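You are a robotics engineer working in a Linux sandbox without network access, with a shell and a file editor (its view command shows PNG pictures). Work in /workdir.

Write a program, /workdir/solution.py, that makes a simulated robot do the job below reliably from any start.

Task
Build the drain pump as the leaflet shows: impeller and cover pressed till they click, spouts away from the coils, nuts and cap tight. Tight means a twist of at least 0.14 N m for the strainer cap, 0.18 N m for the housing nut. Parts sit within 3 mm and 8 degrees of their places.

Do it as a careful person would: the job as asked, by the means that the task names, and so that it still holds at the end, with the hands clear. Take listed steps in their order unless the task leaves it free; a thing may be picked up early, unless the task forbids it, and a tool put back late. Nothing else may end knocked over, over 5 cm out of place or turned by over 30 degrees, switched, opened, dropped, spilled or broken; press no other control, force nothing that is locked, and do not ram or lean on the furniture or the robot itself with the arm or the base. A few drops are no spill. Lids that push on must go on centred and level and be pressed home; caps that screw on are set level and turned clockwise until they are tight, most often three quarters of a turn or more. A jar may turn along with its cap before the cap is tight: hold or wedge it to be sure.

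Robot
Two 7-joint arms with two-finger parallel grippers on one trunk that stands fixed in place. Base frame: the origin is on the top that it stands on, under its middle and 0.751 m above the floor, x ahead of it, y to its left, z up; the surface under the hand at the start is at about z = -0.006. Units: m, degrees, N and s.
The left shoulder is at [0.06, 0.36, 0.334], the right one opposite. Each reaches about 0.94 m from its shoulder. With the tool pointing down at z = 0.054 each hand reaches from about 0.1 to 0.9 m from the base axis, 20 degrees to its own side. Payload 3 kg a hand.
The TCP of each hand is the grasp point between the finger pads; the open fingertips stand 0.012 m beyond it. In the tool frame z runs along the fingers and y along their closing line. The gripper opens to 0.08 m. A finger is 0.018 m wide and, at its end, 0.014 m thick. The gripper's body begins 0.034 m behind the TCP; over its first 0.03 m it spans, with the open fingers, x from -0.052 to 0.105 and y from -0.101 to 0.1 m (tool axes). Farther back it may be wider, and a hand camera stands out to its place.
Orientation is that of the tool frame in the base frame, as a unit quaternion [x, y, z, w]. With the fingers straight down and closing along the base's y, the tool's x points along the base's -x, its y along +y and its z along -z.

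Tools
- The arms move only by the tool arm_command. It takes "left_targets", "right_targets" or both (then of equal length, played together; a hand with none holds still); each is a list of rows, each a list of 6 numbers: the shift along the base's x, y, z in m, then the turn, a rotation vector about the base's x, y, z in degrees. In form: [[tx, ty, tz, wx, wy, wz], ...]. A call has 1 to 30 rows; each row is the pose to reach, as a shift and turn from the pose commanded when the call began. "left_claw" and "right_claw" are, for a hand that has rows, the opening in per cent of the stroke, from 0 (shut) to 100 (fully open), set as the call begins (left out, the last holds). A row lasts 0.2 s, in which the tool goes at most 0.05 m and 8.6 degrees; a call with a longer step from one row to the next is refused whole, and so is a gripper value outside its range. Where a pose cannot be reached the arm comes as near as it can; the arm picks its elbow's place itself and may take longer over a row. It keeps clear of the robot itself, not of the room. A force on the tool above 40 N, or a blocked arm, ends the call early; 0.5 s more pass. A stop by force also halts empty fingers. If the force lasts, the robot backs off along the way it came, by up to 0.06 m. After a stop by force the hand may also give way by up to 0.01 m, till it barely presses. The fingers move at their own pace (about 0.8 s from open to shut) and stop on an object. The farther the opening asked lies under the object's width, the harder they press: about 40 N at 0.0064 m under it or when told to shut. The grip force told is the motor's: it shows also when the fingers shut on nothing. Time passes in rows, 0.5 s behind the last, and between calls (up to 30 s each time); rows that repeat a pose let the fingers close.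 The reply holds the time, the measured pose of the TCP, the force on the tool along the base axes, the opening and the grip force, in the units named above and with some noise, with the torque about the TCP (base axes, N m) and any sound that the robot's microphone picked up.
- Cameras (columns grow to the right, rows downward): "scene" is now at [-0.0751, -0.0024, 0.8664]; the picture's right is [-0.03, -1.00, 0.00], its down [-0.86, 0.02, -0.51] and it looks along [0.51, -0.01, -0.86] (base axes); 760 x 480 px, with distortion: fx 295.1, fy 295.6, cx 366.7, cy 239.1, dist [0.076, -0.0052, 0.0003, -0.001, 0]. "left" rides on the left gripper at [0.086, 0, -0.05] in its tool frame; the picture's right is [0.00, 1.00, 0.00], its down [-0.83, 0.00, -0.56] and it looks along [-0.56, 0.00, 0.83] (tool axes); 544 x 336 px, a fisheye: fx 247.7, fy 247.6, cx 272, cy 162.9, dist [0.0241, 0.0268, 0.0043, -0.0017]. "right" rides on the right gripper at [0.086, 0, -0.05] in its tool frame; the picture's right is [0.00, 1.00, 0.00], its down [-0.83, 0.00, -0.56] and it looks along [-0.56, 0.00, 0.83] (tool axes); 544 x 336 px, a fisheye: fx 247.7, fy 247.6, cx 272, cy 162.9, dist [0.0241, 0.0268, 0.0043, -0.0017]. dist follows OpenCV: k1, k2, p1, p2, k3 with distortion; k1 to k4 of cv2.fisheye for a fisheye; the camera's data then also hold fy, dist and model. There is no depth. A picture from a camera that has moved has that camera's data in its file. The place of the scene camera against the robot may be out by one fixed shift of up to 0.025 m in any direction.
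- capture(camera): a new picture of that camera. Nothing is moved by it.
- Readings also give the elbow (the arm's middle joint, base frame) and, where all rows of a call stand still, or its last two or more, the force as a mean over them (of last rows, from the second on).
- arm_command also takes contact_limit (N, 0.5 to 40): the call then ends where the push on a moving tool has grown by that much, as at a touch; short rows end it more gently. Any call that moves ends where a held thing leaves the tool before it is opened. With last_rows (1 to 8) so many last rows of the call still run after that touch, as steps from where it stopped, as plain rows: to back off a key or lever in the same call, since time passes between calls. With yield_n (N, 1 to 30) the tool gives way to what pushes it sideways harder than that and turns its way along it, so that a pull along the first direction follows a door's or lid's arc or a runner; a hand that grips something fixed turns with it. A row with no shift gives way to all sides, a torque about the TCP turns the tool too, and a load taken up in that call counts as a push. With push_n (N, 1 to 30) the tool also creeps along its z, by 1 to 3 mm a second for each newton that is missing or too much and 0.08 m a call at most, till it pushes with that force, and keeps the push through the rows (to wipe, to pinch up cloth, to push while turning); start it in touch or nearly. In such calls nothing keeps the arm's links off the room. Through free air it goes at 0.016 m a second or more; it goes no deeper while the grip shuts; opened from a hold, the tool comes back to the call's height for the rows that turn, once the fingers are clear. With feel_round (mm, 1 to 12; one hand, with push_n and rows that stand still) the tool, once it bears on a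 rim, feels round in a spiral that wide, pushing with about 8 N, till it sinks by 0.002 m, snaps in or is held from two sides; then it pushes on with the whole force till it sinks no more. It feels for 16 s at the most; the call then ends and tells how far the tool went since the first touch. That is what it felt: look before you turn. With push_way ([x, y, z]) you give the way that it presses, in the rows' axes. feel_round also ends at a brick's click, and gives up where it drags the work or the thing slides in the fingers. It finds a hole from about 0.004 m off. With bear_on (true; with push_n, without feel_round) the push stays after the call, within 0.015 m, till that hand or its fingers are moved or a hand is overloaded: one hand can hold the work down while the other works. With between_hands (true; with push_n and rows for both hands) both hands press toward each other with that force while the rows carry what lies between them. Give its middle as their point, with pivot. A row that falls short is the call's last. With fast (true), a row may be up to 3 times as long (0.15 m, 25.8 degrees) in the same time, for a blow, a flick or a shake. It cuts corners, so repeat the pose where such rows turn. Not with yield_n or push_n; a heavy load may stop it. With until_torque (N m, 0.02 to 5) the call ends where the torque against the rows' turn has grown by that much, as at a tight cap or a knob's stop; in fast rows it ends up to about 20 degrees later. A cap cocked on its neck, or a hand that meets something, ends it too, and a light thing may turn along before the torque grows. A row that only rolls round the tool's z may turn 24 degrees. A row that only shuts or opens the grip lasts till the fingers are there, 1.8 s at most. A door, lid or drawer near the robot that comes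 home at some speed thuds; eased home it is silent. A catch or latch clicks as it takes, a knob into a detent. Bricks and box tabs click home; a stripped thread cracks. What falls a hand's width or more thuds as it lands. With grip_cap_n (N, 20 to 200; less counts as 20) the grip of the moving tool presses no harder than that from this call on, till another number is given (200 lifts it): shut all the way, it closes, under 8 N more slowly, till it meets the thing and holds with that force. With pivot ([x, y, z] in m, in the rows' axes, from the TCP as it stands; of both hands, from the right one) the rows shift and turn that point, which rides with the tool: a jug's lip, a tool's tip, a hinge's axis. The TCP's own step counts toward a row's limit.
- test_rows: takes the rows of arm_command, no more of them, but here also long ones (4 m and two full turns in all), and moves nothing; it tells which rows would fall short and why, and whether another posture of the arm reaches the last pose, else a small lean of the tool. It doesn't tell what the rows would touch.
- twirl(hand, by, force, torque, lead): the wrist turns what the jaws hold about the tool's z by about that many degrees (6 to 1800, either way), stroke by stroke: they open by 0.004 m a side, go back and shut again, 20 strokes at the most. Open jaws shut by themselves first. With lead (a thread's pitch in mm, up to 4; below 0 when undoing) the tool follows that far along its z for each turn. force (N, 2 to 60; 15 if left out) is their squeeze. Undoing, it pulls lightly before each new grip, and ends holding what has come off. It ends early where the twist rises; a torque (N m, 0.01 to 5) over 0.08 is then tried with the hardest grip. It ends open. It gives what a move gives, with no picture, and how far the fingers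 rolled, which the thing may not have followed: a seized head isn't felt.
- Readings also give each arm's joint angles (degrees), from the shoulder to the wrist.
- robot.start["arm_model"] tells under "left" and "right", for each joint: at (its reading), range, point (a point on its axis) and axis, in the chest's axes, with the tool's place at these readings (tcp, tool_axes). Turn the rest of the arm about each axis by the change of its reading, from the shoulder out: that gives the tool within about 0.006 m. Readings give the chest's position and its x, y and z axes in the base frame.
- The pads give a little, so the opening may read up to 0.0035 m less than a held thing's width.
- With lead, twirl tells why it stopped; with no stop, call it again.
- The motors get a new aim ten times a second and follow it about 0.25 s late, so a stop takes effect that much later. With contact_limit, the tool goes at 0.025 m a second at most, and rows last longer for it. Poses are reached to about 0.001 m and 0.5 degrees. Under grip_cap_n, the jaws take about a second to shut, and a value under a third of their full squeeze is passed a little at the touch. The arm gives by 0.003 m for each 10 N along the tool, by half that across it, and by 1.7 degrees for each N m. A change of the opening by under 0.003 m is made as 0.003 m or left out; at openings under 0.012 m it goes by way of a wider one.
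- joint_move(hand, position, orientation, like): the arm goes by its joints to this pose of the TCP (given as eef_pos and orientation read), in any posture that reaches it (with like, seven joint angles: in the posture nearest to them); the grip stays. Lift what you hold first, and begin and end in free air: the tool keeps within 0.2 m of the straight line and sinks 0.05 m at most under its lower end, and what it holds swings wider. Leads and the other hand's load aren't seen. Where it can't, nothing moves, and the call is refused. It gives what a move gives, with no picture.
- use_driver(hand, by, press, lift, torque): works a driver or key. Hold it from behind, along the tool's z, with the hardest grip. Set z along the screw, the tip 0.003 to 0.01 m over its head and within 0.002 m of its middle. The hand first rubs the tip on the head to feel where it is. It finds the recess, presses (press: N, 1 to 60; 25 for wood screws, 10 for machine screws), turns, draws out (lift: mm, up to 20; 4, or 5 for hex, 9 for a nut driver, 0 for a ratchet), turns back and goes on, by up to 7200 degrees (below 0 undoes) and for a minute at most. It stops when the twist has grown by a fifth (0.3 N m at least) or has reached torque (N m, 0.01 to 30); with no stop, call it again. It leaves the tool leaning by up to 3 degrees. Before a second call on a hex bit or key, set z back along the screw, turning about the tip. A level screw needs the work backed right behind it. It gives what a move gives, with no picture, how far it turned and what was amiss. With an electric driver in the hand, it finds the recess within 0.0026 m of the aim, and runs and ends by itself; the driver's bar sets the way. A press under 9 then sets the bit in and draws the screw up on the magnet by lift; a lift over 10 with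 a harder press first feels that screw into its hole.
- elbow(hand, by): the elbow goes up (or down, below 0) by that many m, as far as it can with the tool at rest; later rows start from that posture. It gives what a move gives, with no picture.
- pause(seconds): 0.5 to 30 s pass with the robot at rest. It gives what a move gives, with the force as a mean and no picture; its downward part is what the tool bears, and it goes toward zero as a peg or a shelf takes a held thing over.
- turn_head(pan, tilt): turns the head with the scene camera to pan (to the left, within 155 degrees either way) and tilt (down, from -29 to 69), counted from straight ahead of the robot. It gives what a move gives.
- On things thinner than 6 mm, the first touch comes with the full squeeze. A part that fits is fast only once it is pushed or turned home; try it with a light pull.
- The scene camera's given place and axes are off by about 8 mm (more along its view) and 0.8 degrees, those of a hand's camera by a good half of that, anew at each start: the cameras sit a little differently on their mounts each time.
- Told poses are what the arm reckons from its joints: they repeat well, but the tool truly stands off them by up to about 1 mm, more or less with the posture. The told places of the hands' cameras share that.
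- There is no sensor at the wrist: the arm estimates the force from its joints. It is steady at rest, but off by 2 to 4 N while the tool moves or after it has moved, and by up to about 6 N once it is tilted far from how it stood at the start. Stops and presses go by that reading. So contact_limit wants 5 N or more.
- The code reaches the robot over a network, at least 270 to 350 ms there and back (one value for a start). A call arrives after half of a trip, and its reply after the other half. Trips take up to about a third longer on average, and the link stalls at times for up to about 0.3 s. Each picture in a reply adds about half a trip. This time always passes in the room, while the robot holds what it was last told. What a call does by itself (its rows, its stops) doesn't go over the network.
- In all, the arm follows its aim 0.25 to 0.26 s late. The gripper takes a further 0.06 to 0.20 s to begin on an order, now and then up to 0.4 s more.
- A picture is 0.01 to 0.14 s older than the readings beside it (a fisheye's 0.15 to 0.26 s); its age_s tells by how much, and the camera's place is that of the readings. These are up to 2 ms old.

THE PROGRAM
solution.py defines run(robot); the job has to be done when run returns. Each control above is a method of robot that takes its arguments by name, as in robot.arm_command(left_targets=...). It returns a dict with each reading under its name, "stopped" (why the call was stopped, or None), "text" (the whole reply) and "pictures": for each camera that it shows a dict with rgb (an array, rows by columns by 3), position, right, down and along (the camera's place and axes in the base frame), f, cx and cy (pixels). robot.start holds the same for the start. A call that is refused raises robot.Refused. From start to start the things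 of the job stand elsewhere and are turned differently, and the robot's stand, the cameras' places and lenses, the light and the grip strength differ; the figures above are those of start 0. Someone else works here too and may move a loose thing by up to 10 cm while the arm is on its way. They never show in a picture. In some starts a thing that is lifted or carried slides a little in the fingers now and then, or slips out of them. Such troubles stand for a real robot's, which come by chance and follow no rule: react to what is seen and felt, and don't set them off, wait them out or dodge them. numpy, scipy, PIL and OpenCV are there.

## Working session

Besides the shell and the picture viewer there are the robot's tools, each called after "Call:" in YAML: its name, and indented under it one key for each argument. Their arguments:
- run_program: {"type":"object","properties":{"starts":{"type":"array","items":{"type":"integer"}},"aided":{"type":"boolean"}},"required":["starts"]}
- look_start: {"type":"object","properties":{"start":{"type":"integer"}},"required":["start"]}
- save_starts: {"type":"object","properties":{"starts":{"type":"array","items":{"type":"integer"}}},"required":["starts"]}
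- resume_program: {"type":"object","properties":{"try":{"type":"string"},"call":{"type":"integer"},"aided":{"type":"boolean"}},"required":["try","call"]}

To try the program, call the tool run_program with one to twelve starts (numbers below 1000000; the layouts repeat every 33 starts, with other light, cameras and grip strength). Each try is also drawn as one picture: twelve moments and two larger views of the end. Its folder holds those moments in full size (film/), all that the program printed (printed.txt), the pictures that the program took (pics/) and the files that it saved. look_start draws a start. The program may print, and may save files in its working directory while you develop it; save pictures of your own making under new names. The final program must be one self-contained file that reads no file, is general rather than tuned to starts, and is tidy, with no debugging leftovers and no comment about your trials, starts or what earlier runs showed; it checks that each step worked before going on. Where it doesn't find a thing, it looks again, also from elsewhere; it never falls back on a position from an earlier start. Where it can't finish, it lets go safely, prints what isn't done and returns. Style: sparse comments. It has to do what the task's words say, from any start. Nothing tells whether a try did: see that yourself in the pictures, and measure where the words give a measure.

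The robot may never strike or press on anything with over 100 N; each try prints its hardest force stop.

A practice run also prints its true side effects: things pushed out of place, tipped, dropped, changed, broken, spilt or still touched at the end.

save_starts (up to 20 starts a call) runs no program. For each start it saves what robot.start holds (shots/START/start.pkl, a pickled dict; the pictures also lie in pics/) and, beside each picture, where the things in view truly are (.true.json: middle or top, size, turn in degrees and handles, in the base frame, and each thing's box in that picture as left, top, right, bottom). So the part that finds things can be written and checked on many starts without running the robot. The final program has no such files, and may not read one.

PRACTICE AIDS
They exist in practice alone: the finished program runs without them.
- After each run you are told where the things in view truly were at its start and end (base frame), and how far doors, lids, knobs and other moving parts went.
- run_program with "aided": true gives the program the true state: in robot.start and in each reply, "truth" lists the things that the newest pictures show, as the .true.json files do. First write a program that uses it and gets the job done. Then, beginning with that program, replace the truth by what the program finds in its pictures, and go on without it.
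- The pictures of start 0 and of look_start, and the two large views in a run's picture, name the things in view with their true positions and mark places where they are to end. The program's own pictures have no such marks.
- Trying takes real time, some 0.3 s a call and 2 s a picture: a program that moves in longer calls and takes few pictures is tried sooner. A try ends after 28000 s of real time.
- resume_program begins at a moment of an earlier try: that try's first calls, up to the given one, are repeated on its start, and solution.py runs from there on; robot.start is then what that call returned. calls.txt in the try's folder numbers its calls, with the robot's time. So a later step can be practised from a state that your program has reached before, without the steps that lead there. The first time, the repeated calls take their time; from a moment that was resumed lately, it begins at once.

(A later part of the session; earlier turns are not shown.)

View /workdir/v/a.png

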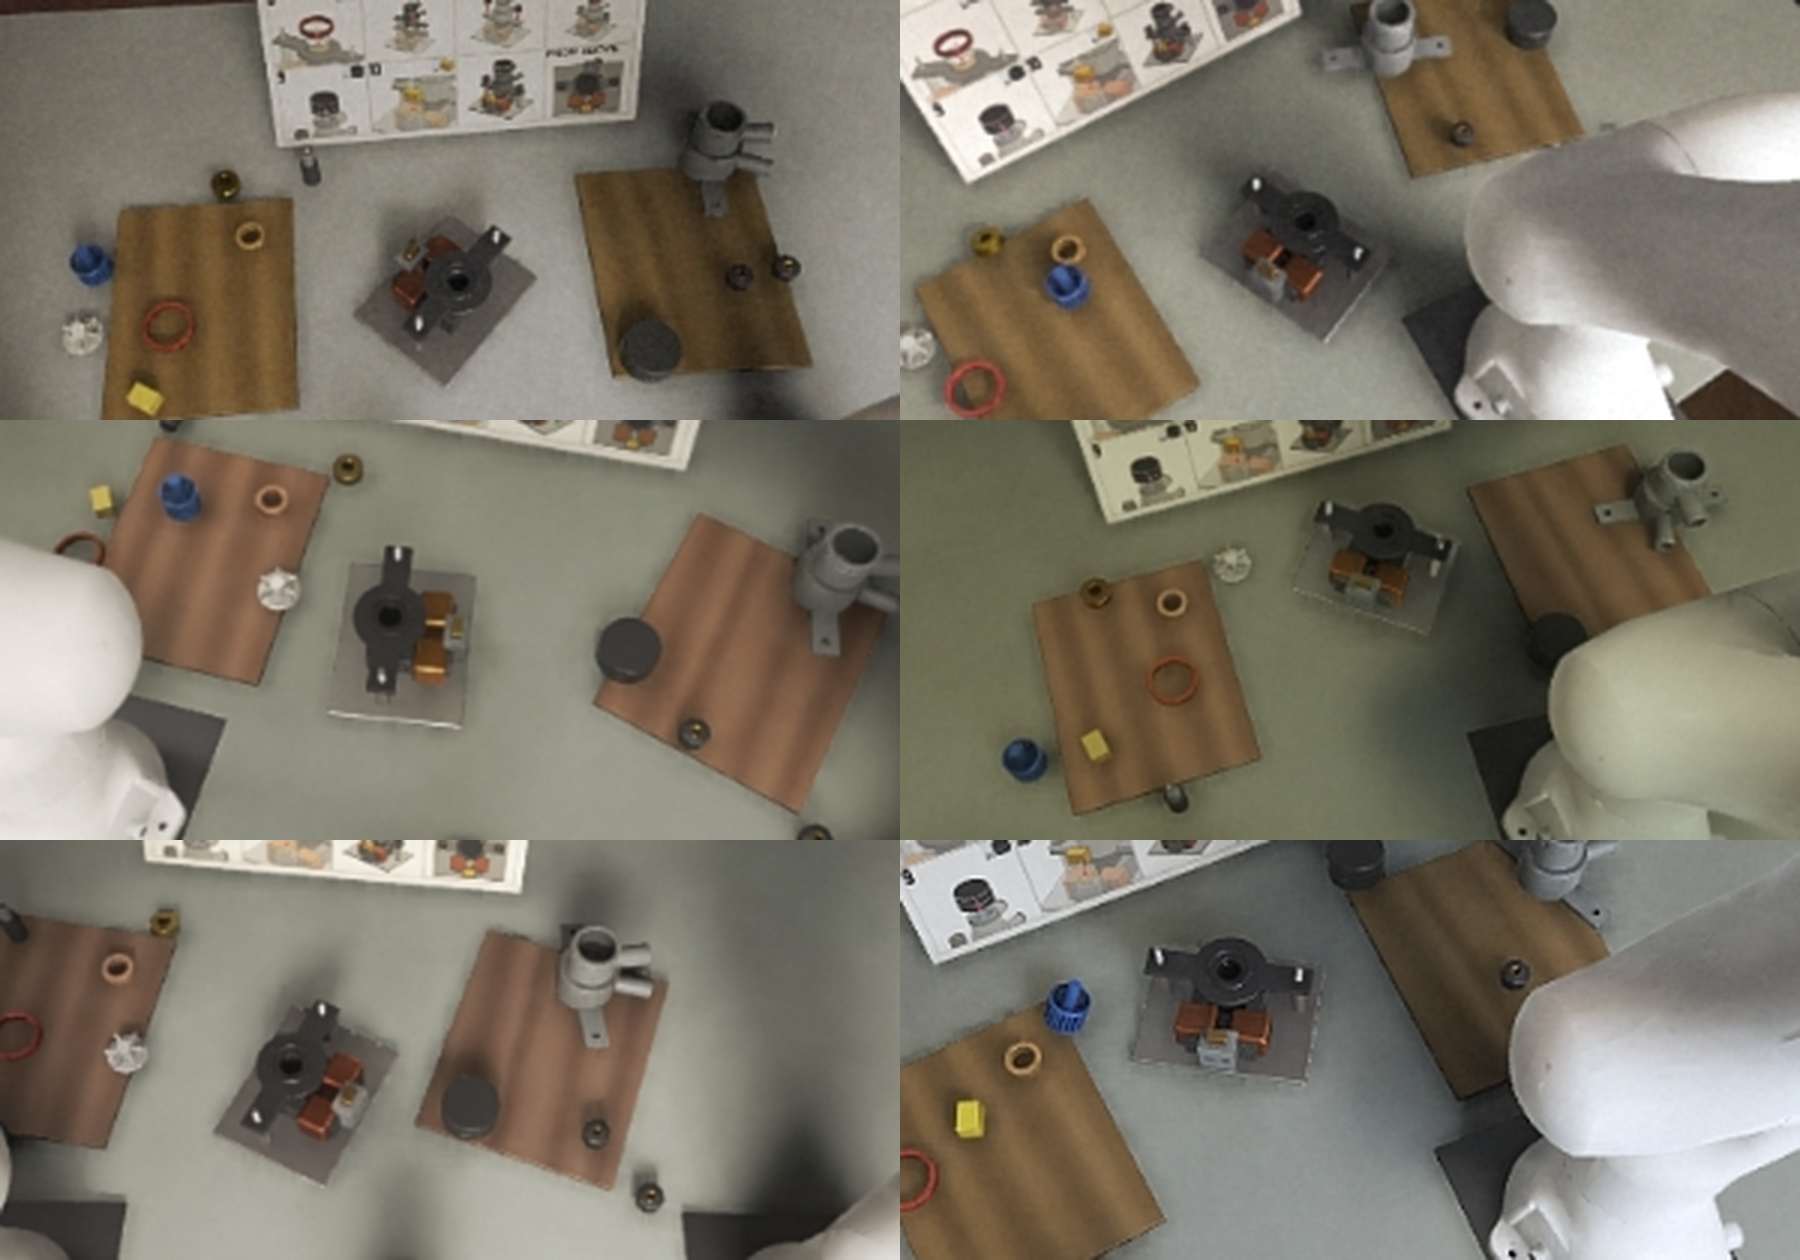

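```bash
cd /workdir; mkdir -p dev; cat > dev/xlib.py <<'EOF'
import numpy as np, cv2, pickle, time
from scipy.spatial.transform import Rotation as Rot
np.set_printoptions(precision=4, suppress=True, linewidth=160)
DOWN = np.diag([-1., 1., -1.])
CAM = np.array([0.086, 0, -0.05]); CAM_AL = np.array([-0.5623, 0, 0.827])
def rz(d): return Rot.from_euler('z', d, degrees=True).as_matrix()
def ry(d): return Rot.from_euler('y', d, degrees=True).as_matrix()
def rx(d): return Rot.from_euler('x', d, degrees=True).as_matrix()
class X:
    def __init__(s, robot):
        s.r = robot; s.last = robot.start; s.shots = []; s.truth = {}
        s.upd(robot.start)
    def upd(s, o):
        if 'left_eef_pos' in o: s.last = o
        if o.get('truth'):
            T = o['truth']
            T = T['things'] if isinstance(T, dict) and 'things' in T else T
            s.rawtruth = T
            try:
                n = 0
                for t in T:
                    k = t['name']
                    if k == 'housing nut': k += str(n); n += 1
                    s.truth[k] = t
            except Exception as e: print('truth?', e, T)
        return o
    def pose(s, h):
        return np.array(s.last[h + '_eef_pos']), Rot.from_quat(s.last[h + '_orientation']).as_matrix()
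    def move(s, h, p=None, R=None, claw=None, step=0.04, astep=8., hold=0, **kw):
        p0, R0 = s.pose(h)
        p = p0 if p is None else np.array(p, float); R = R0 if R is None else R
        w = Rot.from_matrix(R @ R0.T).as_rotvec(degrees=True); d = p - p0
        n = int(max(1, np.ceil(np.linalg.norm(d) / step), np.ceil(np.linalg.norm(w) / astep)))
        rows = [list(map(float, np.r_[d, w] * (i + 1) / n)) for i in range(n)]
        rows += [rows[-1]] * hold
        a = {h + '_targets': rows[:30]}
        if claw is not None: a[h + '_claw'] = claw
        o = s.upd(s.r.arm_command(**a, **kw))
        if o['stopped']: print('stopped:', o['stopped'])
        elif n > 30: return s.move(h, p, R, claw, step, astep, hold, **kw)
        return o
    def snap(s, cam, tag=''):
        o = s.upd(s.r.capture(camera=cam))
        pic = dict(o['pictures'][cam]); pic['tag'] = tag; pic['cam'] = cam
        pic['state'] = {k: v for k, v in s.last.items() if k not in ('pictures', 'text', 'truth', 'arm_model')}
        pic['truth'] = o.get('truth')
        s.shots.append(pic)
        return pic
    def look(s, h, tgt, dist, yaw=0, pitch=0, tag=''):
        R = rz(yaw) @ ry(-pitch) @ DOWN
        p = np.array(tgt) - R @ CAM_AL * dist - R @ CAM
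        s.move(h, p, R)
        return s.snap(h, tag)
    def save(s): pickle.dump(s.shots, open('shots.pkl', 'wb'))
EOF
cat > dev/e1.py <<'EOF'
def run(robot):
    x = X(robot)
    print([a for a in dir(robot) if not a.startswith('_')])
    print(robot.start.get('truth'))
    t=time.time()
    o = x.move('left', [0.40, 0.42, 0.33], DOWN)
    print(o['text'], list(o.keys()), list(o['pictures'].keys()), time.time()-t)
    c = np.array(x.truth['pump leaflet']['centre'])
    up = np.array([np.cos(np.radians(55)), 0, np.sin(np.radians(55))]); side = np.array([-0.07, 1, 0])
    x.move('right', [0.50, -0.2, 0.35], ry(-21) @ DOWN)
    for i, v in enumerate([0.085, -0.01, -0.09]):
        for u in ([-0.15, -0.05, 0.05, 0.15][::1 if i % 2 == 0 else -1]):
            t=time.time()
            x.look('right', c + up * v + side * u, 0.15 if i < 2 else 0.17, 0, 21 if i < 2 else 10, f'leaf{i}_{u}')
            print(x.pose('right')[0], x.last['time'], time.time()-t)
    o = robot.capture(camera='scene'); print(o['text'], list(o.keys()))
    x.save()
EOF
cat dev/xlib.py dev/e1.py > solution.py
```

```text
(no output)
```

Call:
run_program:
  starts: [0]
  aided: true

```text
start 0: the program ran to its end; ended at 28 s after 27 calls; force stops 0; side effects: none; picture: runs/003_start0/film.png
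truly, at the start (base frame, m): pump motor middle [0.321, -0.039, 0.034], turned 139.0 degrees; magnet rotor middle [0.473, 0.107, 0.027], turned -44.0 degrees; brass bearing middle [0.466, 0.203, 0.0], turned -80.0 degrees; red pump seal middle [0.293, 0.247, 0.007], turned 161.0 degrees; pump housing middle [0.479, -0.358, 0.041], turned 176.0 degrees; blue strainer middle [0.365, 0.334, 0.019], turned -137.0 degrees; white impeller middle [0.292, 0.336, 0.003], turned -48.0 degrees; strainer cap middle [0.248, -0.237, 0.017], turned -149.0 degrees; housing nut middle [0.326, -0.342, 0.013], turned 44.0 degrees; housing nut middle [0.335, -0.392, 0.013], turned 117.0 degrees; yellow terminal cover middle [0.217, 0.261, 0.011], turned 63.0 degrees; pump leaflet middle [0.625, -0.056, 0.127], turned -86.0 degrees; rotor board middle [0.32, 0.216, 0.004], turned -87.0 degrees; housing board middle [0.351, -0.296, -0.002], turned -88.0 degrees
truly, at the end (base frame, m): pump motor middle [0.321, -0.039, 0.034], turned 139.0 degrees; magnet rotor middle [0.473, 0.107, 0.027], turned -44.0 degrees; brass bearing middle [0.466, 0.203, 0.0], turned -80.0 degrees; red pump seal middle [0.293, 0.247, 0.007], turned 161.0 degrees; pump housing middle [0.479, -0.358, 0.041], turned 176.0 degrees; blue strainer middle [0.365, 0.334, 0.019], turned -137.0 degrees; white impeller middle [0.292, 0.336, 0.003], turned -48.0 degrees; strainer cap middle [0.248, -0.237, 0.017], turned -149.0 degrees; housing nut middle [0.326, -0.342, 0.013], turned 44.0 degrees; housing nut middle [0.335, -0.392, 0.013], turned 117.0 degrees; yellow terminal cover middle [0.217, 0.261, 0.011], turned 63.0 degrees; pump leaflet middle [0.625, -0.056, 0.127], turned -86.0 degrees; rotor board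 middle [0.32, 0.216, 0.004], turned -87.0 degrees
ow terminal cover', 'centre': [0.217, 0.261, 0.011], 'size': [0.026, 0.018, 0.018], 'yaw': 63.0, 'tilt': 0, 'foot_top_z': [0.002, 0.02]}, {'name': 'pump leaflet', 'centre': [0.625, -0.056, 0.127], 'size': [0.42, 0.193, 0.265], 'yaw': -86.0, 'tilt': 0, 'foot_top_z': [-0.006, 0.259]}, {'name': 'rotor board', 'centre': [0.32, 0.216, 0.004], 'size': [0.19, 0.24, 0.02], 'yaw': -87.0, 'tilt': 0, 'foot_top_z': [-0.006, 0.014]}, {'name': 'housing board', 'centre': [0.351, -0.296, -0.002], 'size': [0.2, 0.24, 0.008], 'yaw': -88.0, 'tilt': 0, 'foot_top_z': [-0.006, 0.002]}]
time: 2.1
left_eef_pos: [0.4001, 0.4195, 0.3297]
left_orientation: [0.0, 1.0, 0.0, 0.0]
left_wrist_force: [1.0, 0.0, 1.0]
left_ft_torque: [0.08, 0.11, -0.04]
left_finger_gap: 0.08
left_gripper_force: 0.1
left_joint angles: [-1.8, -37.0, -7.6, 153.5, -5.1, 63.3, -5.6]
left_elbow: [-0.065, 0.3671, 0.6361]
right_eef_pos: [0.5639, -0.2167, 0.319]
right_orientation: [-0.001, 1.0, 0.0, 0.0]
right_wrist_force: [1.6, 0.3, 0.6]
right_ft_torque: [-0.02, 0.23, 0.05]
right_finger_gap: 0.08
right_gripper_force: 0.0
right_joint angles: [10.0, -3.3, 5.8, 124.4, 0.4, 58.8, 15.5]
right_elbow: [0.1221, -0.341, 0.6541]
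left joints allow a turn about the tool's z of: [250.0, -180.0]
chest position: [0.0001, -0.0, 0.334]
chest axes: [[1.0, 0.0002, 0.0], [-0.0002, 1.0, 0.0], [0.0, 0.0, 1.0]]
head pan, tilt: [-1.6, 59.7] ['stopped', 'text', 'time', 'left_eef_pos', 'left_orientation', 'left_wrist_force', 'left_ft_torque', 'left_finger_gap', 'left_gripper_force', 'left_joint angles', 'left_elbow', 'right_eef_pos', 'right_orientation', 'right_wrist_force', 'right_ft_torque', 'right_finger_gap', 'right_gripper_force', 'right_joint angles', 'right_elbow', "left joints allow a turn about the tool's z of", 'chest position', 'chest axes', 'head pan, tilt', 'truth', 'pictures'] [] 1.0552330017089844
[ 0.6594 -0.2057  0.2665] 5.3 2.044761896133423
[ 0.6519 -0.1058  0.2667] 7.2 1.481217384338379
[ 0.6453 -0.0061  0.2659] 9.2 1.5279831886291504
[0.6388 0.0933 0.2677] 11.2 1.697206735610962
[0.5828 0.0945 0.1879] 13.2 1.5114259719848633
[ 0.5911 -0.0062  0.1887] 15.2 1.4385945796966553
[ 0.5981 -0.1061  0.1883] 17.2 1.8942458629608154
[ 0.605  -0.2061  0.1886] 19.1 1.7161204814910889
[ 0.5584 -0.2056  0.1404] 20.9 1.5524396896362305
[ 0.5513 -0.1059  0.1409] 22.8 1.8501737117767334
[ 0.5452 -0.0058  0.1414] 24.7 1.7108917236328125
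[0.5383 0.0934 0.1403] 26.7 1.659484624862671
taken ['stopped', 'text', 'taken', 'truth', 'pictures']
```

```bash
cd /workdir; ls -R runs/003_start0 | head -60; head -c 1500 runs/003_start0/printed.txt; echo; cat runs/003_start0/calls.txt | head; cat > dev/mont.py <<'EOF'
import sys, pickle, numpy as np, cv2
def mont(ims, cols, out, tags=None):
    h = max(i.shape[0] for i in ims); w = max(i.shape[1] for i in ims)
    rows = (len(ims) + cols - 1) // cols
    W = np.zeros((rows * h, cols * w, 3), np.uint8)
    for k, im in enumerate(ims):
        im = np.ascontiguousarray(im).copy()
        if tags: cv2.putText(im, str(tags[k]), (4, 16), 0, 0.5, (0, 255, 0), 1)
        W[k // cols * h:k // cols * h + im.shape[0], k % cols * w:k % cols * w + im.shape[1]] = im
    cv2.imwrite(out, W[..., ::-1])
EOF
python -c "
import sys; sys.path.insert(0,'dev')
from mont import *
S=pickle.load(open('runs/003_start0/shots.pkl','rb'))
f=lambda s: cv2.resize(s['rgb'][::-1,::-1][50:300,140:400],None,fx=3,fy=3,interpolation=cv2.INTER_CUBIC)
mont([f(S[i]) for i in (3,2,1,0)],2,'v/a.png')
mont([f(S[i]) for i in (4,5,6,7)],2,'v/b.png')
mont([f(S[i]) for i in (11,10,9,8)],2,'v/c.png')
"
```

```text
runs/003_start0:
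calls.txt
film
film.png
pics
printed.txt
shots.pkl
solution.py

runs/003_start0/film:
00_0s.png
01_5s.png
02_5s.png
03_11s.png
04_11s.png
05_17s.png
06_17s.png
07_23s.png
08_23s.png
09_28s.png
10_28s.png
11_28s.png

runs/003_start0/pics:
000_left.json
000_left.png
000_right.json
000_right.png
000_scene.json
000_scene.png
005_right.json
005_right.png
007_right.json
007_right.png
009_right.json
009_right.png
012_right.json
012_right.png
014_right.json
014_right.png
016_right.json
016_right.png
019_right.json
019_right.png
021_right.json
021_right.png
023_right.json
023_right.png
026_right.json
026_right.png
028_right.json
028_right.png
030_right.json
030_right.png
031_scene.json
031_scene.png
['Refused', 'start']
[{'name': 'pump motor', 'centre': [0.321, -0.039, 0.034], 'size': [0.16, 0.125, 0.08], 'yaw': 139.0, 'tilt': 0, 'foot_top_z': [-0.006, 0.074]}, {'name': 'magnet rotor', 'centre': [0.473, 0.107, 0.027], 'size': [0.02, 0.02, 0.066], 'yaw': -44.0, 'tilt': 0, 'foot_top_z': [-0.006, 0.06]}, {'name': 'brass bearing', 'centre': [0.466, 0.203, 0.0], 'size': [0.032, 0.032, 0.012], 'yaw': -80.0, 'tilt': 0, 'foot_top_z': [-0.006, 0.006]}, {'name': 'red pump seal', 'centre': [0.293, 0.247, 0.007], 'size': [0.052, 0.052, 0.009], 'yaw': 161.0, 'tilt': 0, 'foot_top_z': [0.002, 0.011]}, {'name': 'pump housing', 'centre': [0.479, -0.358, 0.041], 'size': [0.148, 0.094, 0.078], 'yaw': 176.0, 'tilt': 6, 'foot_top_z': [-0.006, 0.088]}, {'name': 'blue strainer', 'centre': [0.365, 0.334, 0.019], 'size': [0.037, 0.037, 0.05], 'yaw': -137.0, 'tilt': 0, 'foot_top_z': [-0.006, 0.044]}, {'name': 'white impeller', 'centre': [0.292, 0.336, 0.003], 'size': [0.04, 0.04, 0.018], 'yaw': -48.0, 'tilt': 0, 'foot_top_z': [-0.006, 0.012]}, {'name': 'strainer cap', 'centre': [0.248, -0.237, 0.017], 'size':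 [0.057, 0.057, 0.029], 'yaw': -149.0, 'tilt': 0, 'foot_top_z': [0.002, 0.031]}, {'name': 'housing nut', 'centre': [0.326, -0.342, 0.013], 'size': [0.026, 0.026, 0.022], 'yaw': 44.0, 'tilt': 0, 'foot_top_z': [0.002, 0.024]}, {'name': 'housing nut', 'centre': [0.335, -0.392, 0.013], 'size': [0.026, 0.026, 0.022], 'yaw': 117.0, 'tilt': 0, 'foot_top_z': [0.002, 0.024]}, {'name': 'yellow terminal
1 2.1 s arm_command
2 3.5 s arm_command
3 5.3 s arm_command
4 5.6 s capture
5 7.2 s arm_command
6 7.5 s capture
7 9.2 s arm_command
8 9.6 s capture
9 11.2 s arm_command
10 11.6 s capture
```

View /workdir/v/a.png

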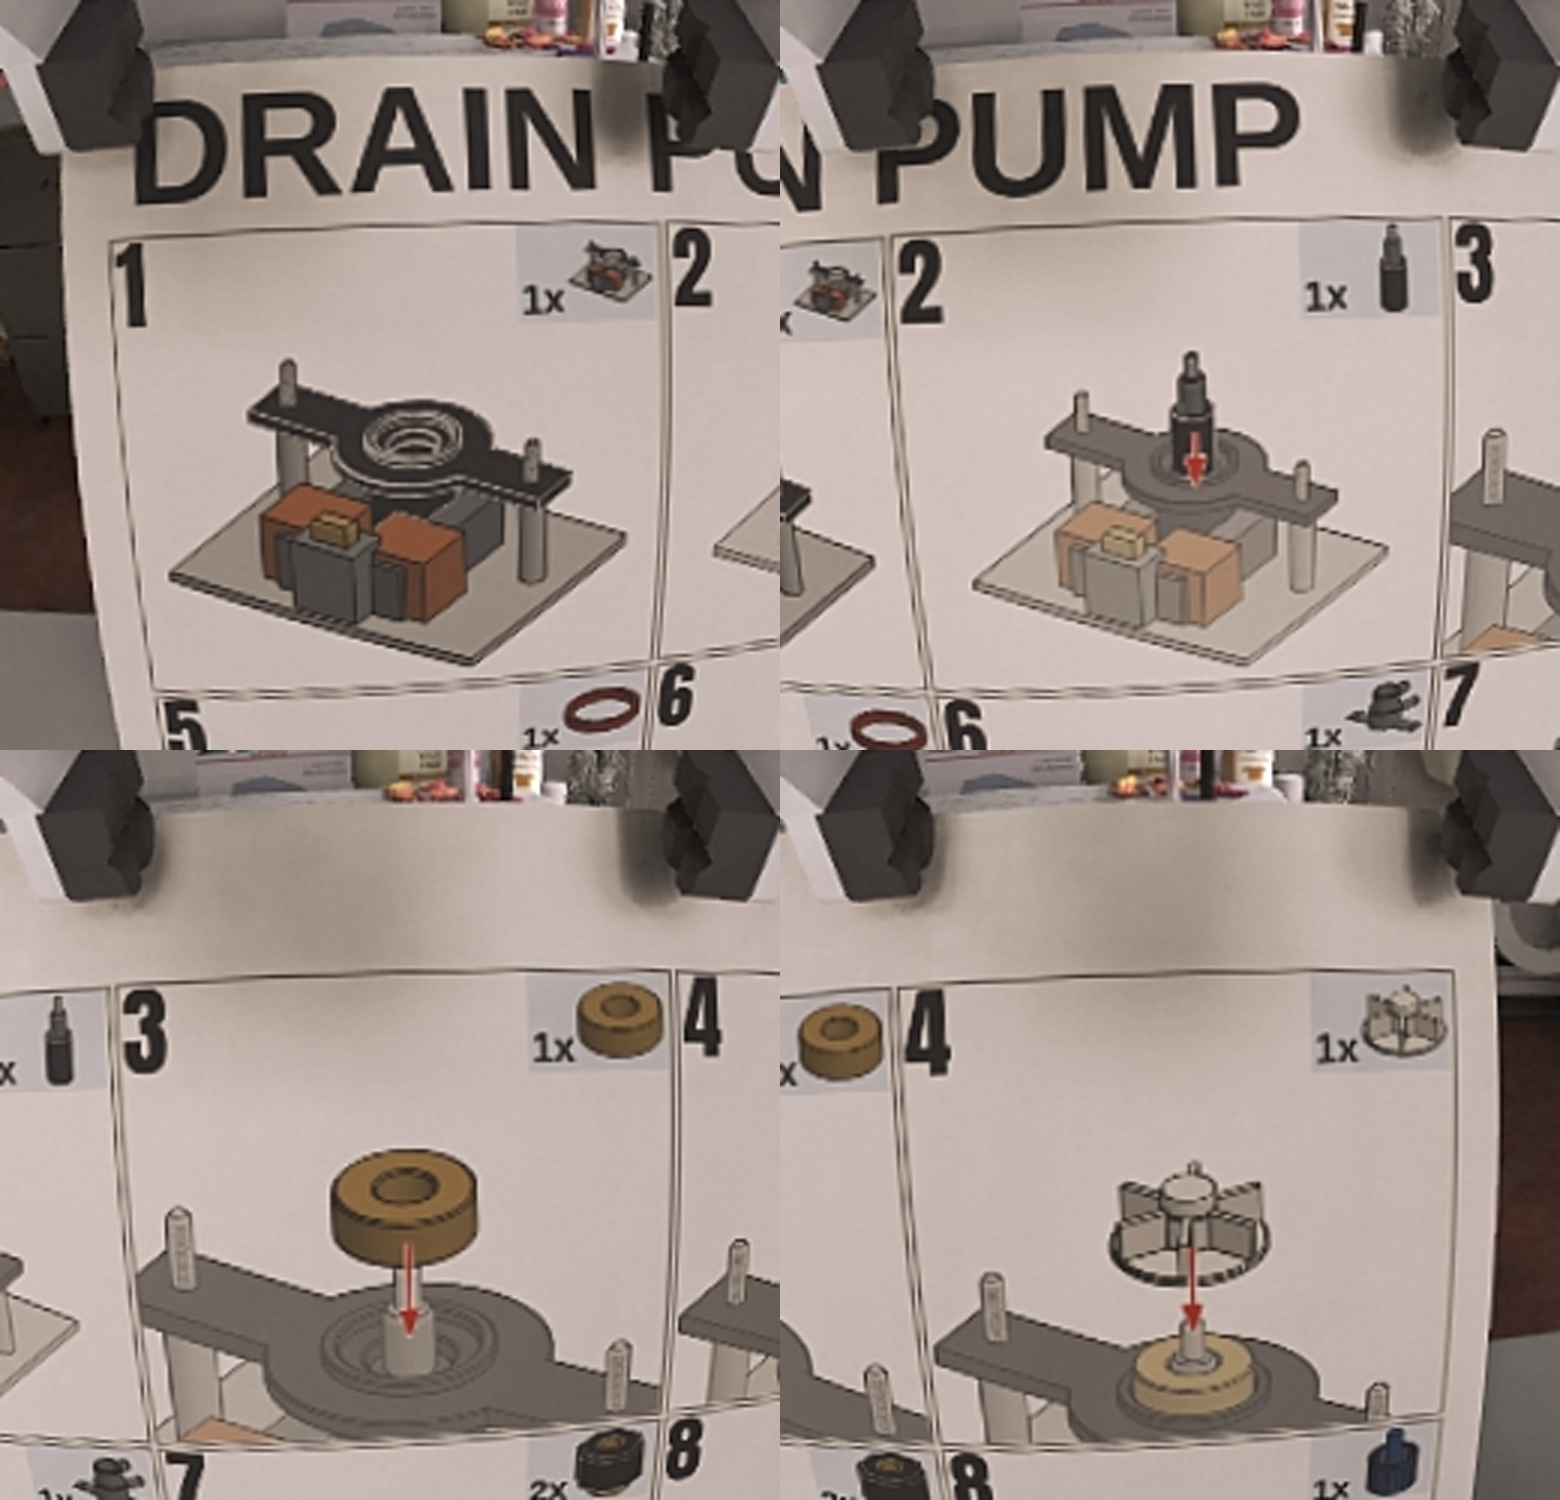

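View /workdir/v/b.png

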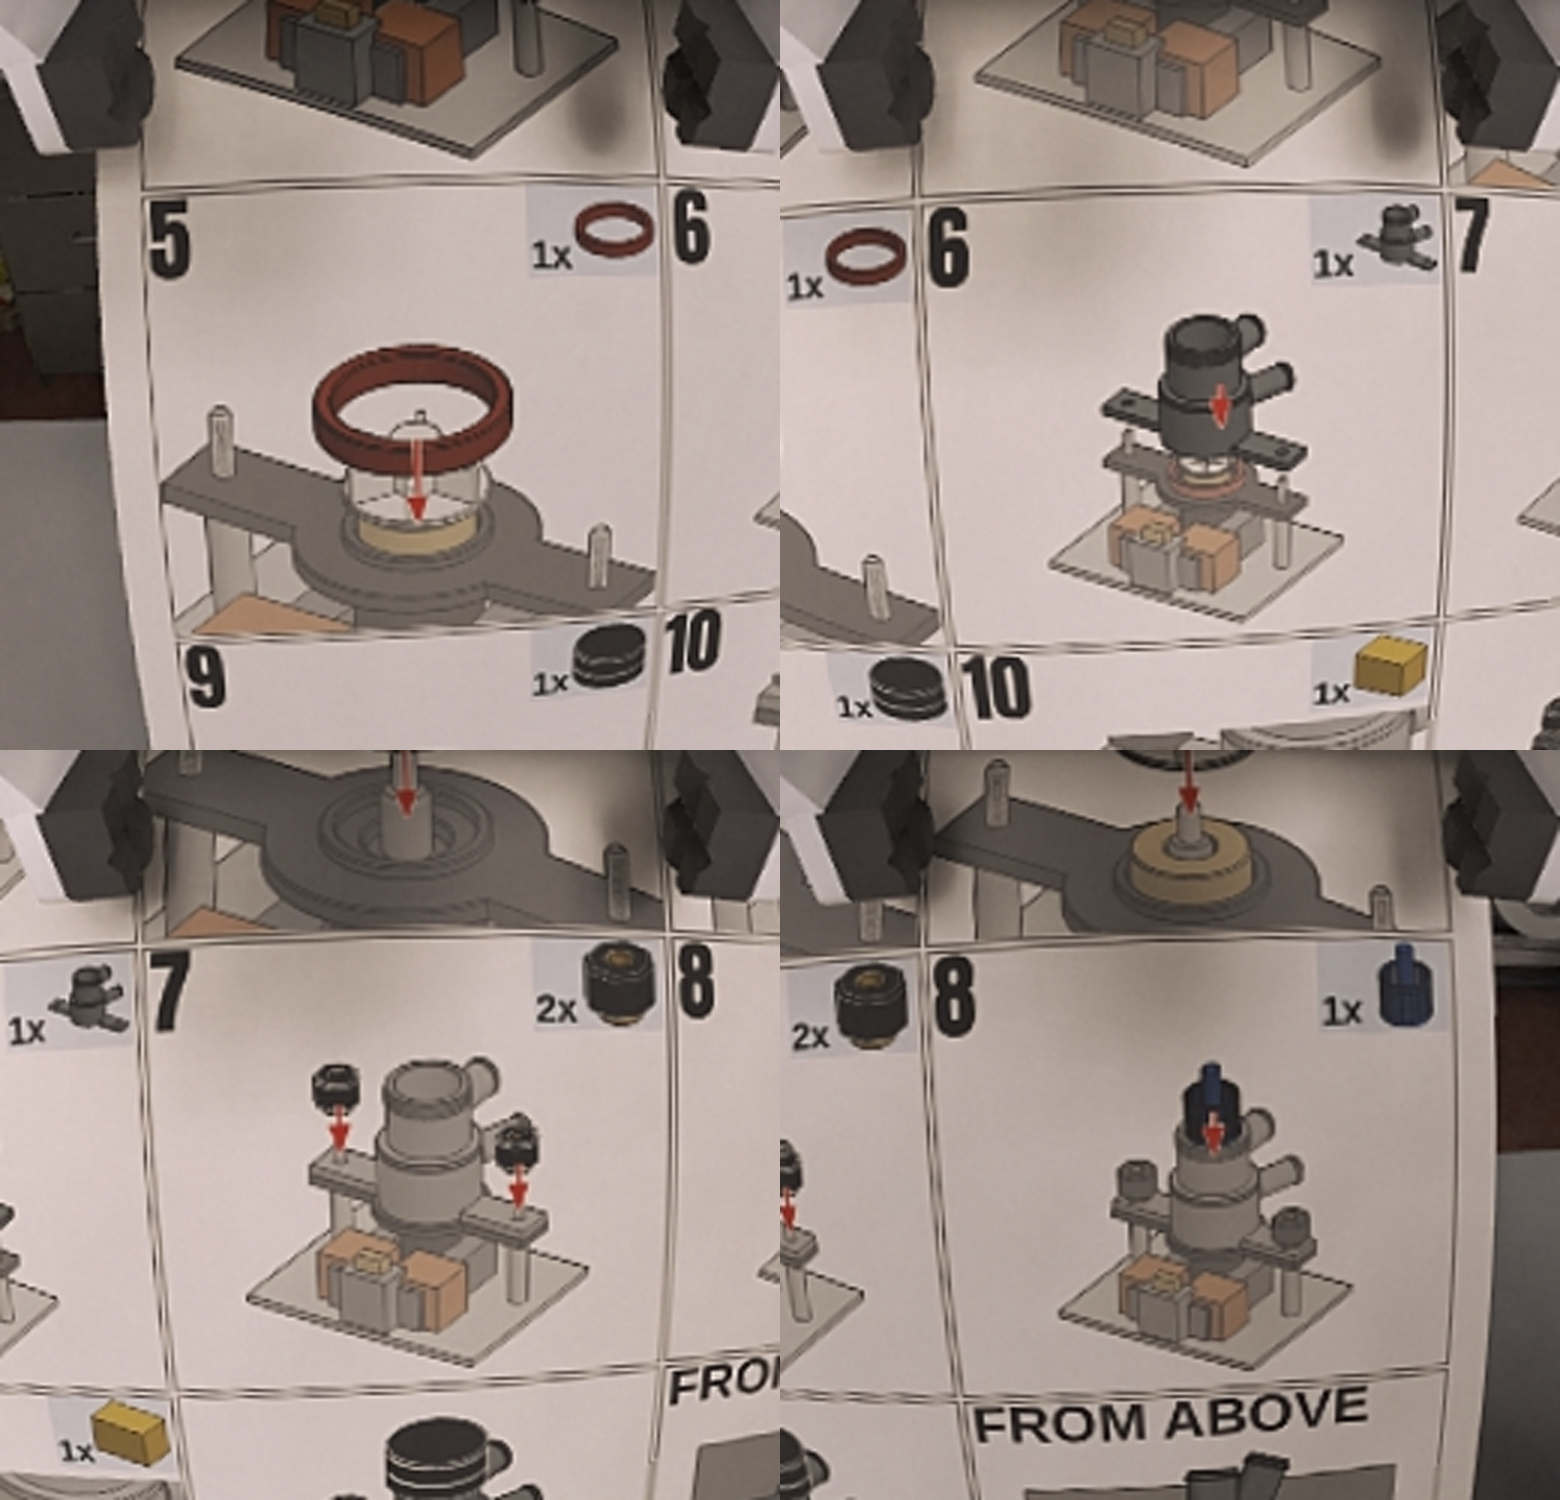

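View /workdir/v/c.png

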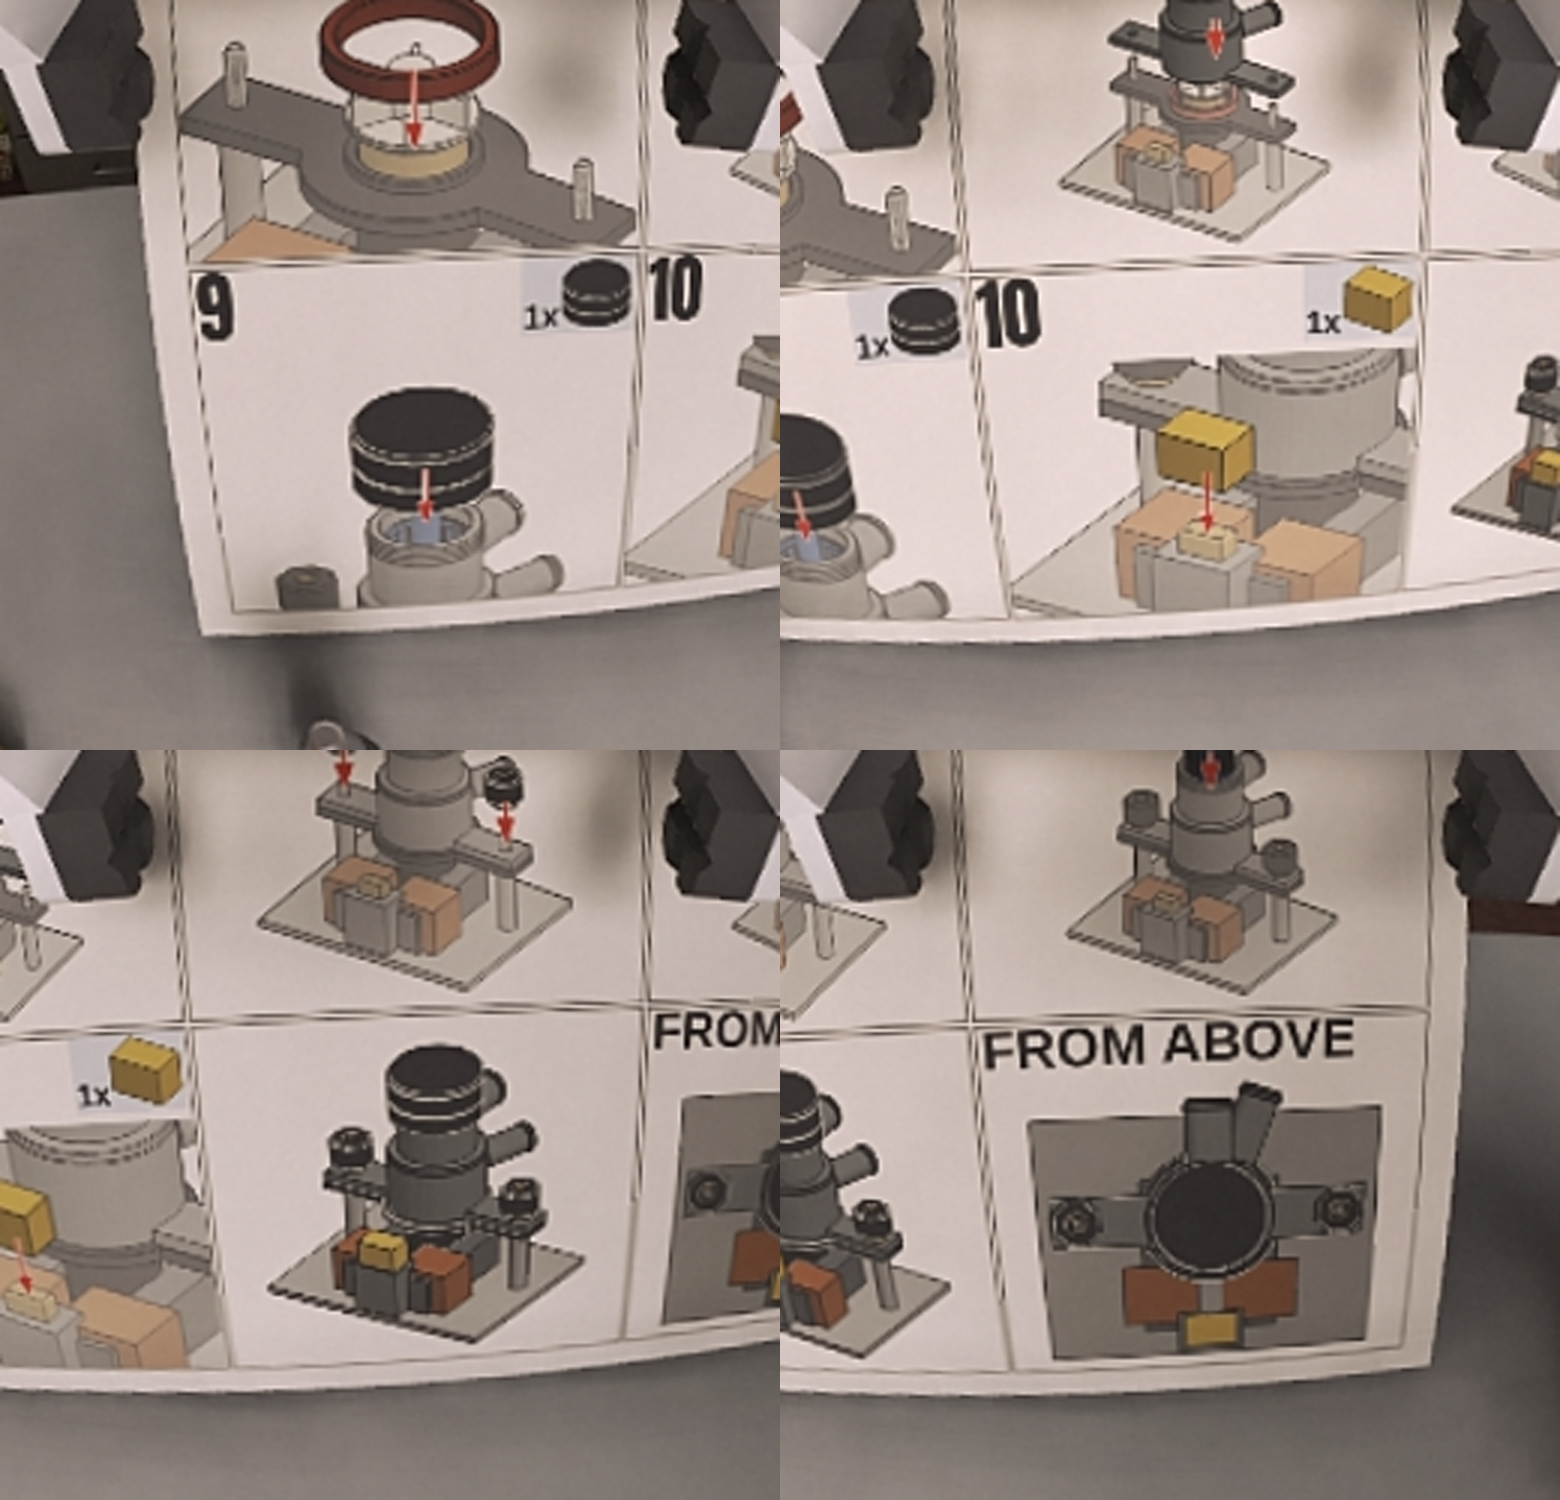

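```bash
cd /workdir; python -c "
import sys; sys.path.insert(0,'dev')
from mont import *
ims=[];tags=[]
for s in range(33):
    d=pickle.load(open(f'shots/{s}/start.pkl','rb'))
    r=[]
    for c in ('left','right','scene'):
        p=d['pictures'][c]; g=p['rgb'].mean(2).astype(np.float32)
        g1=cv2.GaussianBlur(g,(0,0),.6); g2=cv2.GaussianBlur(g,(0,0),2)
        m1=np.hypot(cv2.Sobel(g1,5,1,0),cv2.Sobel(g1,5,0,1)); m2=np.hypot(cv2.Sobel(g2,5,1,0),cv2.Sobel(g2,5,0,1))
        r.append(f\"{c} {p['rgb'].shape[:2]} f{p['f']:.0f} sharp {np.percentile(m1,99.5)/np.percentile(m2,99.5):.2f} n{np.median(abs(g-g1)):.2f} m{p['rgb'].mean((0,1)).round().astype(int)}\")
        if c=='left' and s<16: ims.append(p['rgb']); tags.append(s)
    print(s,' | '.join(r), d['head pan, tilt'],np.round(d['pictures']['scene']['position'],2))
mont([cv2.resize(i,None,fx=.8,fy=.8,interpolation=cv2.INTER_AREA) for i in ims],4,'v/a.png',tags)
"
```

```text
0 left (336, 544) f248 sharp 1.68 n0.71 m[108 103  89] | right (336, 544) f248 sharp 2.28 n0.43 m[125 113 108] | scene (480, 760) f295 sharp 2.10 n0.67 m[107  98  90] [-1.6, 59.7] [-0.08 -0.    0.87]
1 left (336, 544) f248 sharp 1.86 n0.47 m[111  97  91] | right (336, 544) f248 sharp 1.89 n0.88 m[102  91  80] | scene (480, 760) f305 sharp 1.98 n0.63 m[123 116 108] [-26.8, 63.0] [-0.09 -0.04  0.86]
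2 left (336, 544) f248 sharp 2.06 n0.36 m[115 114  96] | right (336, 544) f248 sharp 2.08 n0.36 m[119 127 116] | scene (480, 760) f326 sharp 1.98 n0.26 m[129 119 108] [14.9, 64.3] [-0.09  0.02  0.86]
3 left (336, 544) f248 sharp 1.99 n0.87 m[109 106  88] | right (336, 544) f248 sharp 1.89 n0.29 m[106 103  83] | scene (480, 760) f290 sharp 2.08 n0.35 m[98 94 74] [-13.1, 64.2] [-0.08 -0.02  0.86]
4 left (336, 544) f248 sharp 2.18 n0.86 m[101 101  96] | right (336, 544) f248 sharp 1.98 n0.49 m[119 109 102] | scene (480, 760) f316 sharp 2.06 n0.26 m[119 112 103] [0.7, 63.7] [-0.08  0.    0.86]
5 left (336, 544) f248 sharp 2.33 n0.33 m[105  92  86] | right (336, 544) f248 sharp 1.59 n0.57 m[104  95  87] | scene (480, 760) f346 sharp 2.18 n0.45 m[117 112 109] [-22.4, 64.3] [-0.09 -0.03  0.86]
6 left (336, 544) f248 sharp 2.00 n0.77 m[99 87 79] | right (336, 544) f248 sharp 1.91 n0.56 m[103 103  87] | scene (480, 760) f315 sharp 2.17 n0.80 m[126 112 107] [11.8, 62.9] [-0.08  0.02  0.86]
7 left (336, 544) f248 sharp 2.04 n0.83 m[137 127 116] | right (336, 544) f248 sharp 1.97 n0.45 m[124 124 106] | scene (480, 760) f369 sharp 2.04 n0.29 m[128 127 113] [3.6, 63.0] [-0.08  0.    0.86]
8 left (336, 544) f248 sharp 2.03 n0.37 m[92 86 82] | right (336, 544) f248 sharp 1.95 n0.50 m[73 67 57] | scene (480, 760) f381 sharp 1.90 n0.46 m[105 104  90] [2.5, 67.9] [-0.09  0.    0.86]
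9 left (336, 544) f248 sharp 1.95 n0.57 m[136 130 108] | right (336, 544) f248 sharp 1.84 n0.52 m[143 132 116] | scene (480, 760) f287 sharp 1.98 n0.79 m[153 140 133] [13.0, 64.3] [-0.09  0.02  0.86]
10 left (336, 544) f248 sharp 1.83 n0.64 m[109 113 101] | right (336, 544) f248 sharp 2.36 n0.89 m[125 113 110] | scene (480, 760) f326 sharp 2.06 n0.42 m[130 132 129] [32.3, 65.2] [-0.1   0.04  0.86]
11 left (336, 544) f248 sharp 2.25 n0.40 m[102  98  84] | right (336, 544) f248 sharp 1.96 n0.37 m[128 119 114] | scene (480, 760) f328 sharp 1.88 n0.52 m[137 119 116] [11.8, 65.5] [-0.09  0.02  0.86]
12 left (336, 544) f248 sharp 1.83 n0.29 m[110 100  89] | right (336, 544) f248 sharp 2.13 n0.52 m[101  98  93] | scene (480, 760) f320 sharp 1.88 n0.52 m[123 113 104] [-13.8, 68.8] [-0.09 -0.02  0.85]
13 left (336, 544) f248 sharp 2.23 n0.43 m[141 131 112] | right (336, 544) f248 sharp 1.65 n0.34 m[118 120 104] | scene (480, 760) f328 sharp 2.06 n0.58 m[133 133 114] [-3.3, 61.9] [-0.08 -0.    0.86]
14 left (336, 544) f248 sharp 1.76 n0.79 m[114 112  99] | right (336, 544) f248 sharp 1.67 n0.31 m[120 107  88] | scene (480, 760) f275 sharp 2.14 n0.61 m[123 125 113] [-16.4, 59.5] [-0.08 -0.02  0.87]
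15 left (336, 544) f248 sharp 1.64 n0.40 m[104 103  93] | right (336, 544) f248 sharp 2.16 n0.32 m[116 103  98] | scene (480, 760) f329 sharp 1.99 n0.51 m[139 128 112] [-4.4, 67.1] [-0.09 -0.01  0.86]
16 left (336, 544) f248 sharp 2.04 n0.96 m[120 118 111] | right (336, 544) f248 sharp 1.58 n0.40 m[119 112  92] | scene (480, 760) f361 sharp 2.25 n0.50 m[117 100  92] [-33.8, 64.9] [-0.1  -0.04  0.86]
17 left (336, 544) f248 sharp 2.32 n0.39 m[100  95  78] | right (336, 544) f248 sharp 1.79 n0.85 m[114 103  84] | scene (480, 760) f285 sharp 2.20 n0.38 m[119 112  99] [20.2, 64.2] [-0.09  0.03  0.86]
18 left (336, 544) f248 sharp 1.77 n0.37 m[100  91  78] | right (336, 544) f248 sharp 2.22 n0.34 m[105  96  94] | scene (480, 760) f338 sharp 1.93 n0.41 m[129 115  98] [6.2, 66.9] [-0.09  0.01  0.86]
19 left (336, 544) f248 sharp 2.34 n0.78 m[120 108  96] | right (336, 544) f248 sharp 1.59 n0.38 m[127 117 120] | scene (480, 760) f273 sharp 2.06 n0.41 m[120 113 106] [24.4, 65.4] [-0.09  0.03  0.86]
20 left (336, 544) f248 sharp 1.96 n0.45 m[111 105  97] | right (336, 544) f248 sharp 2.04 n0.48 m[106  97  83] | scene (480, 760) f356 sharp 2.21 n0.80 m[122 110  96] [-16.0, 63.7] [-0.09 -0.02  0.86]
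21 left (336, 544) f248 sharp 1.81 n0.72 m[129 126 104] | right (336, 544) f248 sharp 2.16 n0.68 m[105 100  87] | scene (480, 760) f300 sharp 2.07 n0.33 m[102  93  85] [29.7, 64.0] [-0.09  0.04  0.86]
22 left (336, 544) f248 sharp 2.04 n0.52 m[123 112  95] | right (336, 544) f248 sharp 1.98 n0.47 m[104  94  84] | scene (480, 760) f307 sharp 2.00 n0.31 m[129 120 110] [-21.8, 60.4] [-0.08 -0.03  0.87]
23 left (336, 544) f248 sharp 1.95 n0.31 m[77 74 65] | right (336, 544) f248 sharp 1.77 n0.27 m[91 83 73] | scene (480, 760) f315 sharp 2.00 n0.27 m[109  95  85] [13.1, 65.6] [-0.09  0.02  0.86]
24 left (336, 544) f248 sharp 2.01 n0.33 m[126 120 114] | right (336, 544) f248 sharp 2.07 n0.30 m[138 122 122] | scene (480, 760) f324 sharp 2.19 n0.55 m[121 122 110] [-21.7, 62.1] [-0.08 -0.03  0.86]
25 left (336, 544) f248 sharp 1.76 n0.69 m[121 117 108] | right (336, 544) f248 sharp 1.87 n0.45 m[133 137 131] | scene (480, 760) f307 sharp 2.01 n0.55 m[123 117 100] [6.8, 61.4] [-0.08  0.01  0.86]
26 left (336, 544) f248 sharp 2.28 n0.56 m[121 108  97] | right (336, 544) f248 sharp 2.00 n0.34 m[111 100  89] | scene (480, 760) f339 sharp 1.95 n0.41 m[134 126 112] [-18.5, 62.8] [-0.08 -0.03  0.86]
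27 left (336, 544) f248 sharp 2.17 n0.46 m[112 102  90] | right (336, 544) f248 sharp 1.90 n0.37 m[116 111  88] | scene (480, 760) f276 sharp 1.95 n0.27 m[108 103  92] [-33.0, 62.4] [-0.09 -0.04  0.86]
28 left (336, 544) f248 sharp 1.73 n0.69 m[109 100  86] | right (336, 544) f248 sharp 1.95 n0.81 m[113 108  97] | scene (480, 760) f295 sharp 1.93 n0.47 m[121 110 104] [17.7, 66.7] [-0.09  0.02  0.86]
29 left (336, 544) f248 sharp 2.15 n0.37 m[89 92 84] | right (336, 544) f248 sharp 2.10 n0.35 m[96 86 86] | scene (480, 760) f295 sharp 2.18 n0.38 m[116 106 104] [2.0, 66.5] [-0.09  0.    0.86]
30 left (336, 544) f248 sharp 1.88 n0.75 m[99 89 83] | right (336, 544) f248 sharp 1.94 n0.87 m[105 110 107] | scene (480, 760) f349 sharp 2.13 n0.66 m[122 113 101] [21.7, 63.7] [-0.09  0.03  0.86]
31 left (336, 544) f248 sharp 2.28 n0.34 m[105 105  96] | right (336, 544) f248 sharp 2.30 n0.37 m[112 104  99] | scene (480, 760) f286 sharp 2.07 n0.46 m[119 107  99] [-3.7, 64.4] [-0.08 -0.    0.86]
32 left (336, 544) f248 sharp 1.81 n0.62 m[109 100  95] | right (336, 544) f248 sharp 2.03 n0.63 m[108  96  97] | scene (480, 760) f332 sharp 2.13 n0.74 m[102  87  86] [36.1, 65.8] [-0.1   0.04  0.86]
```

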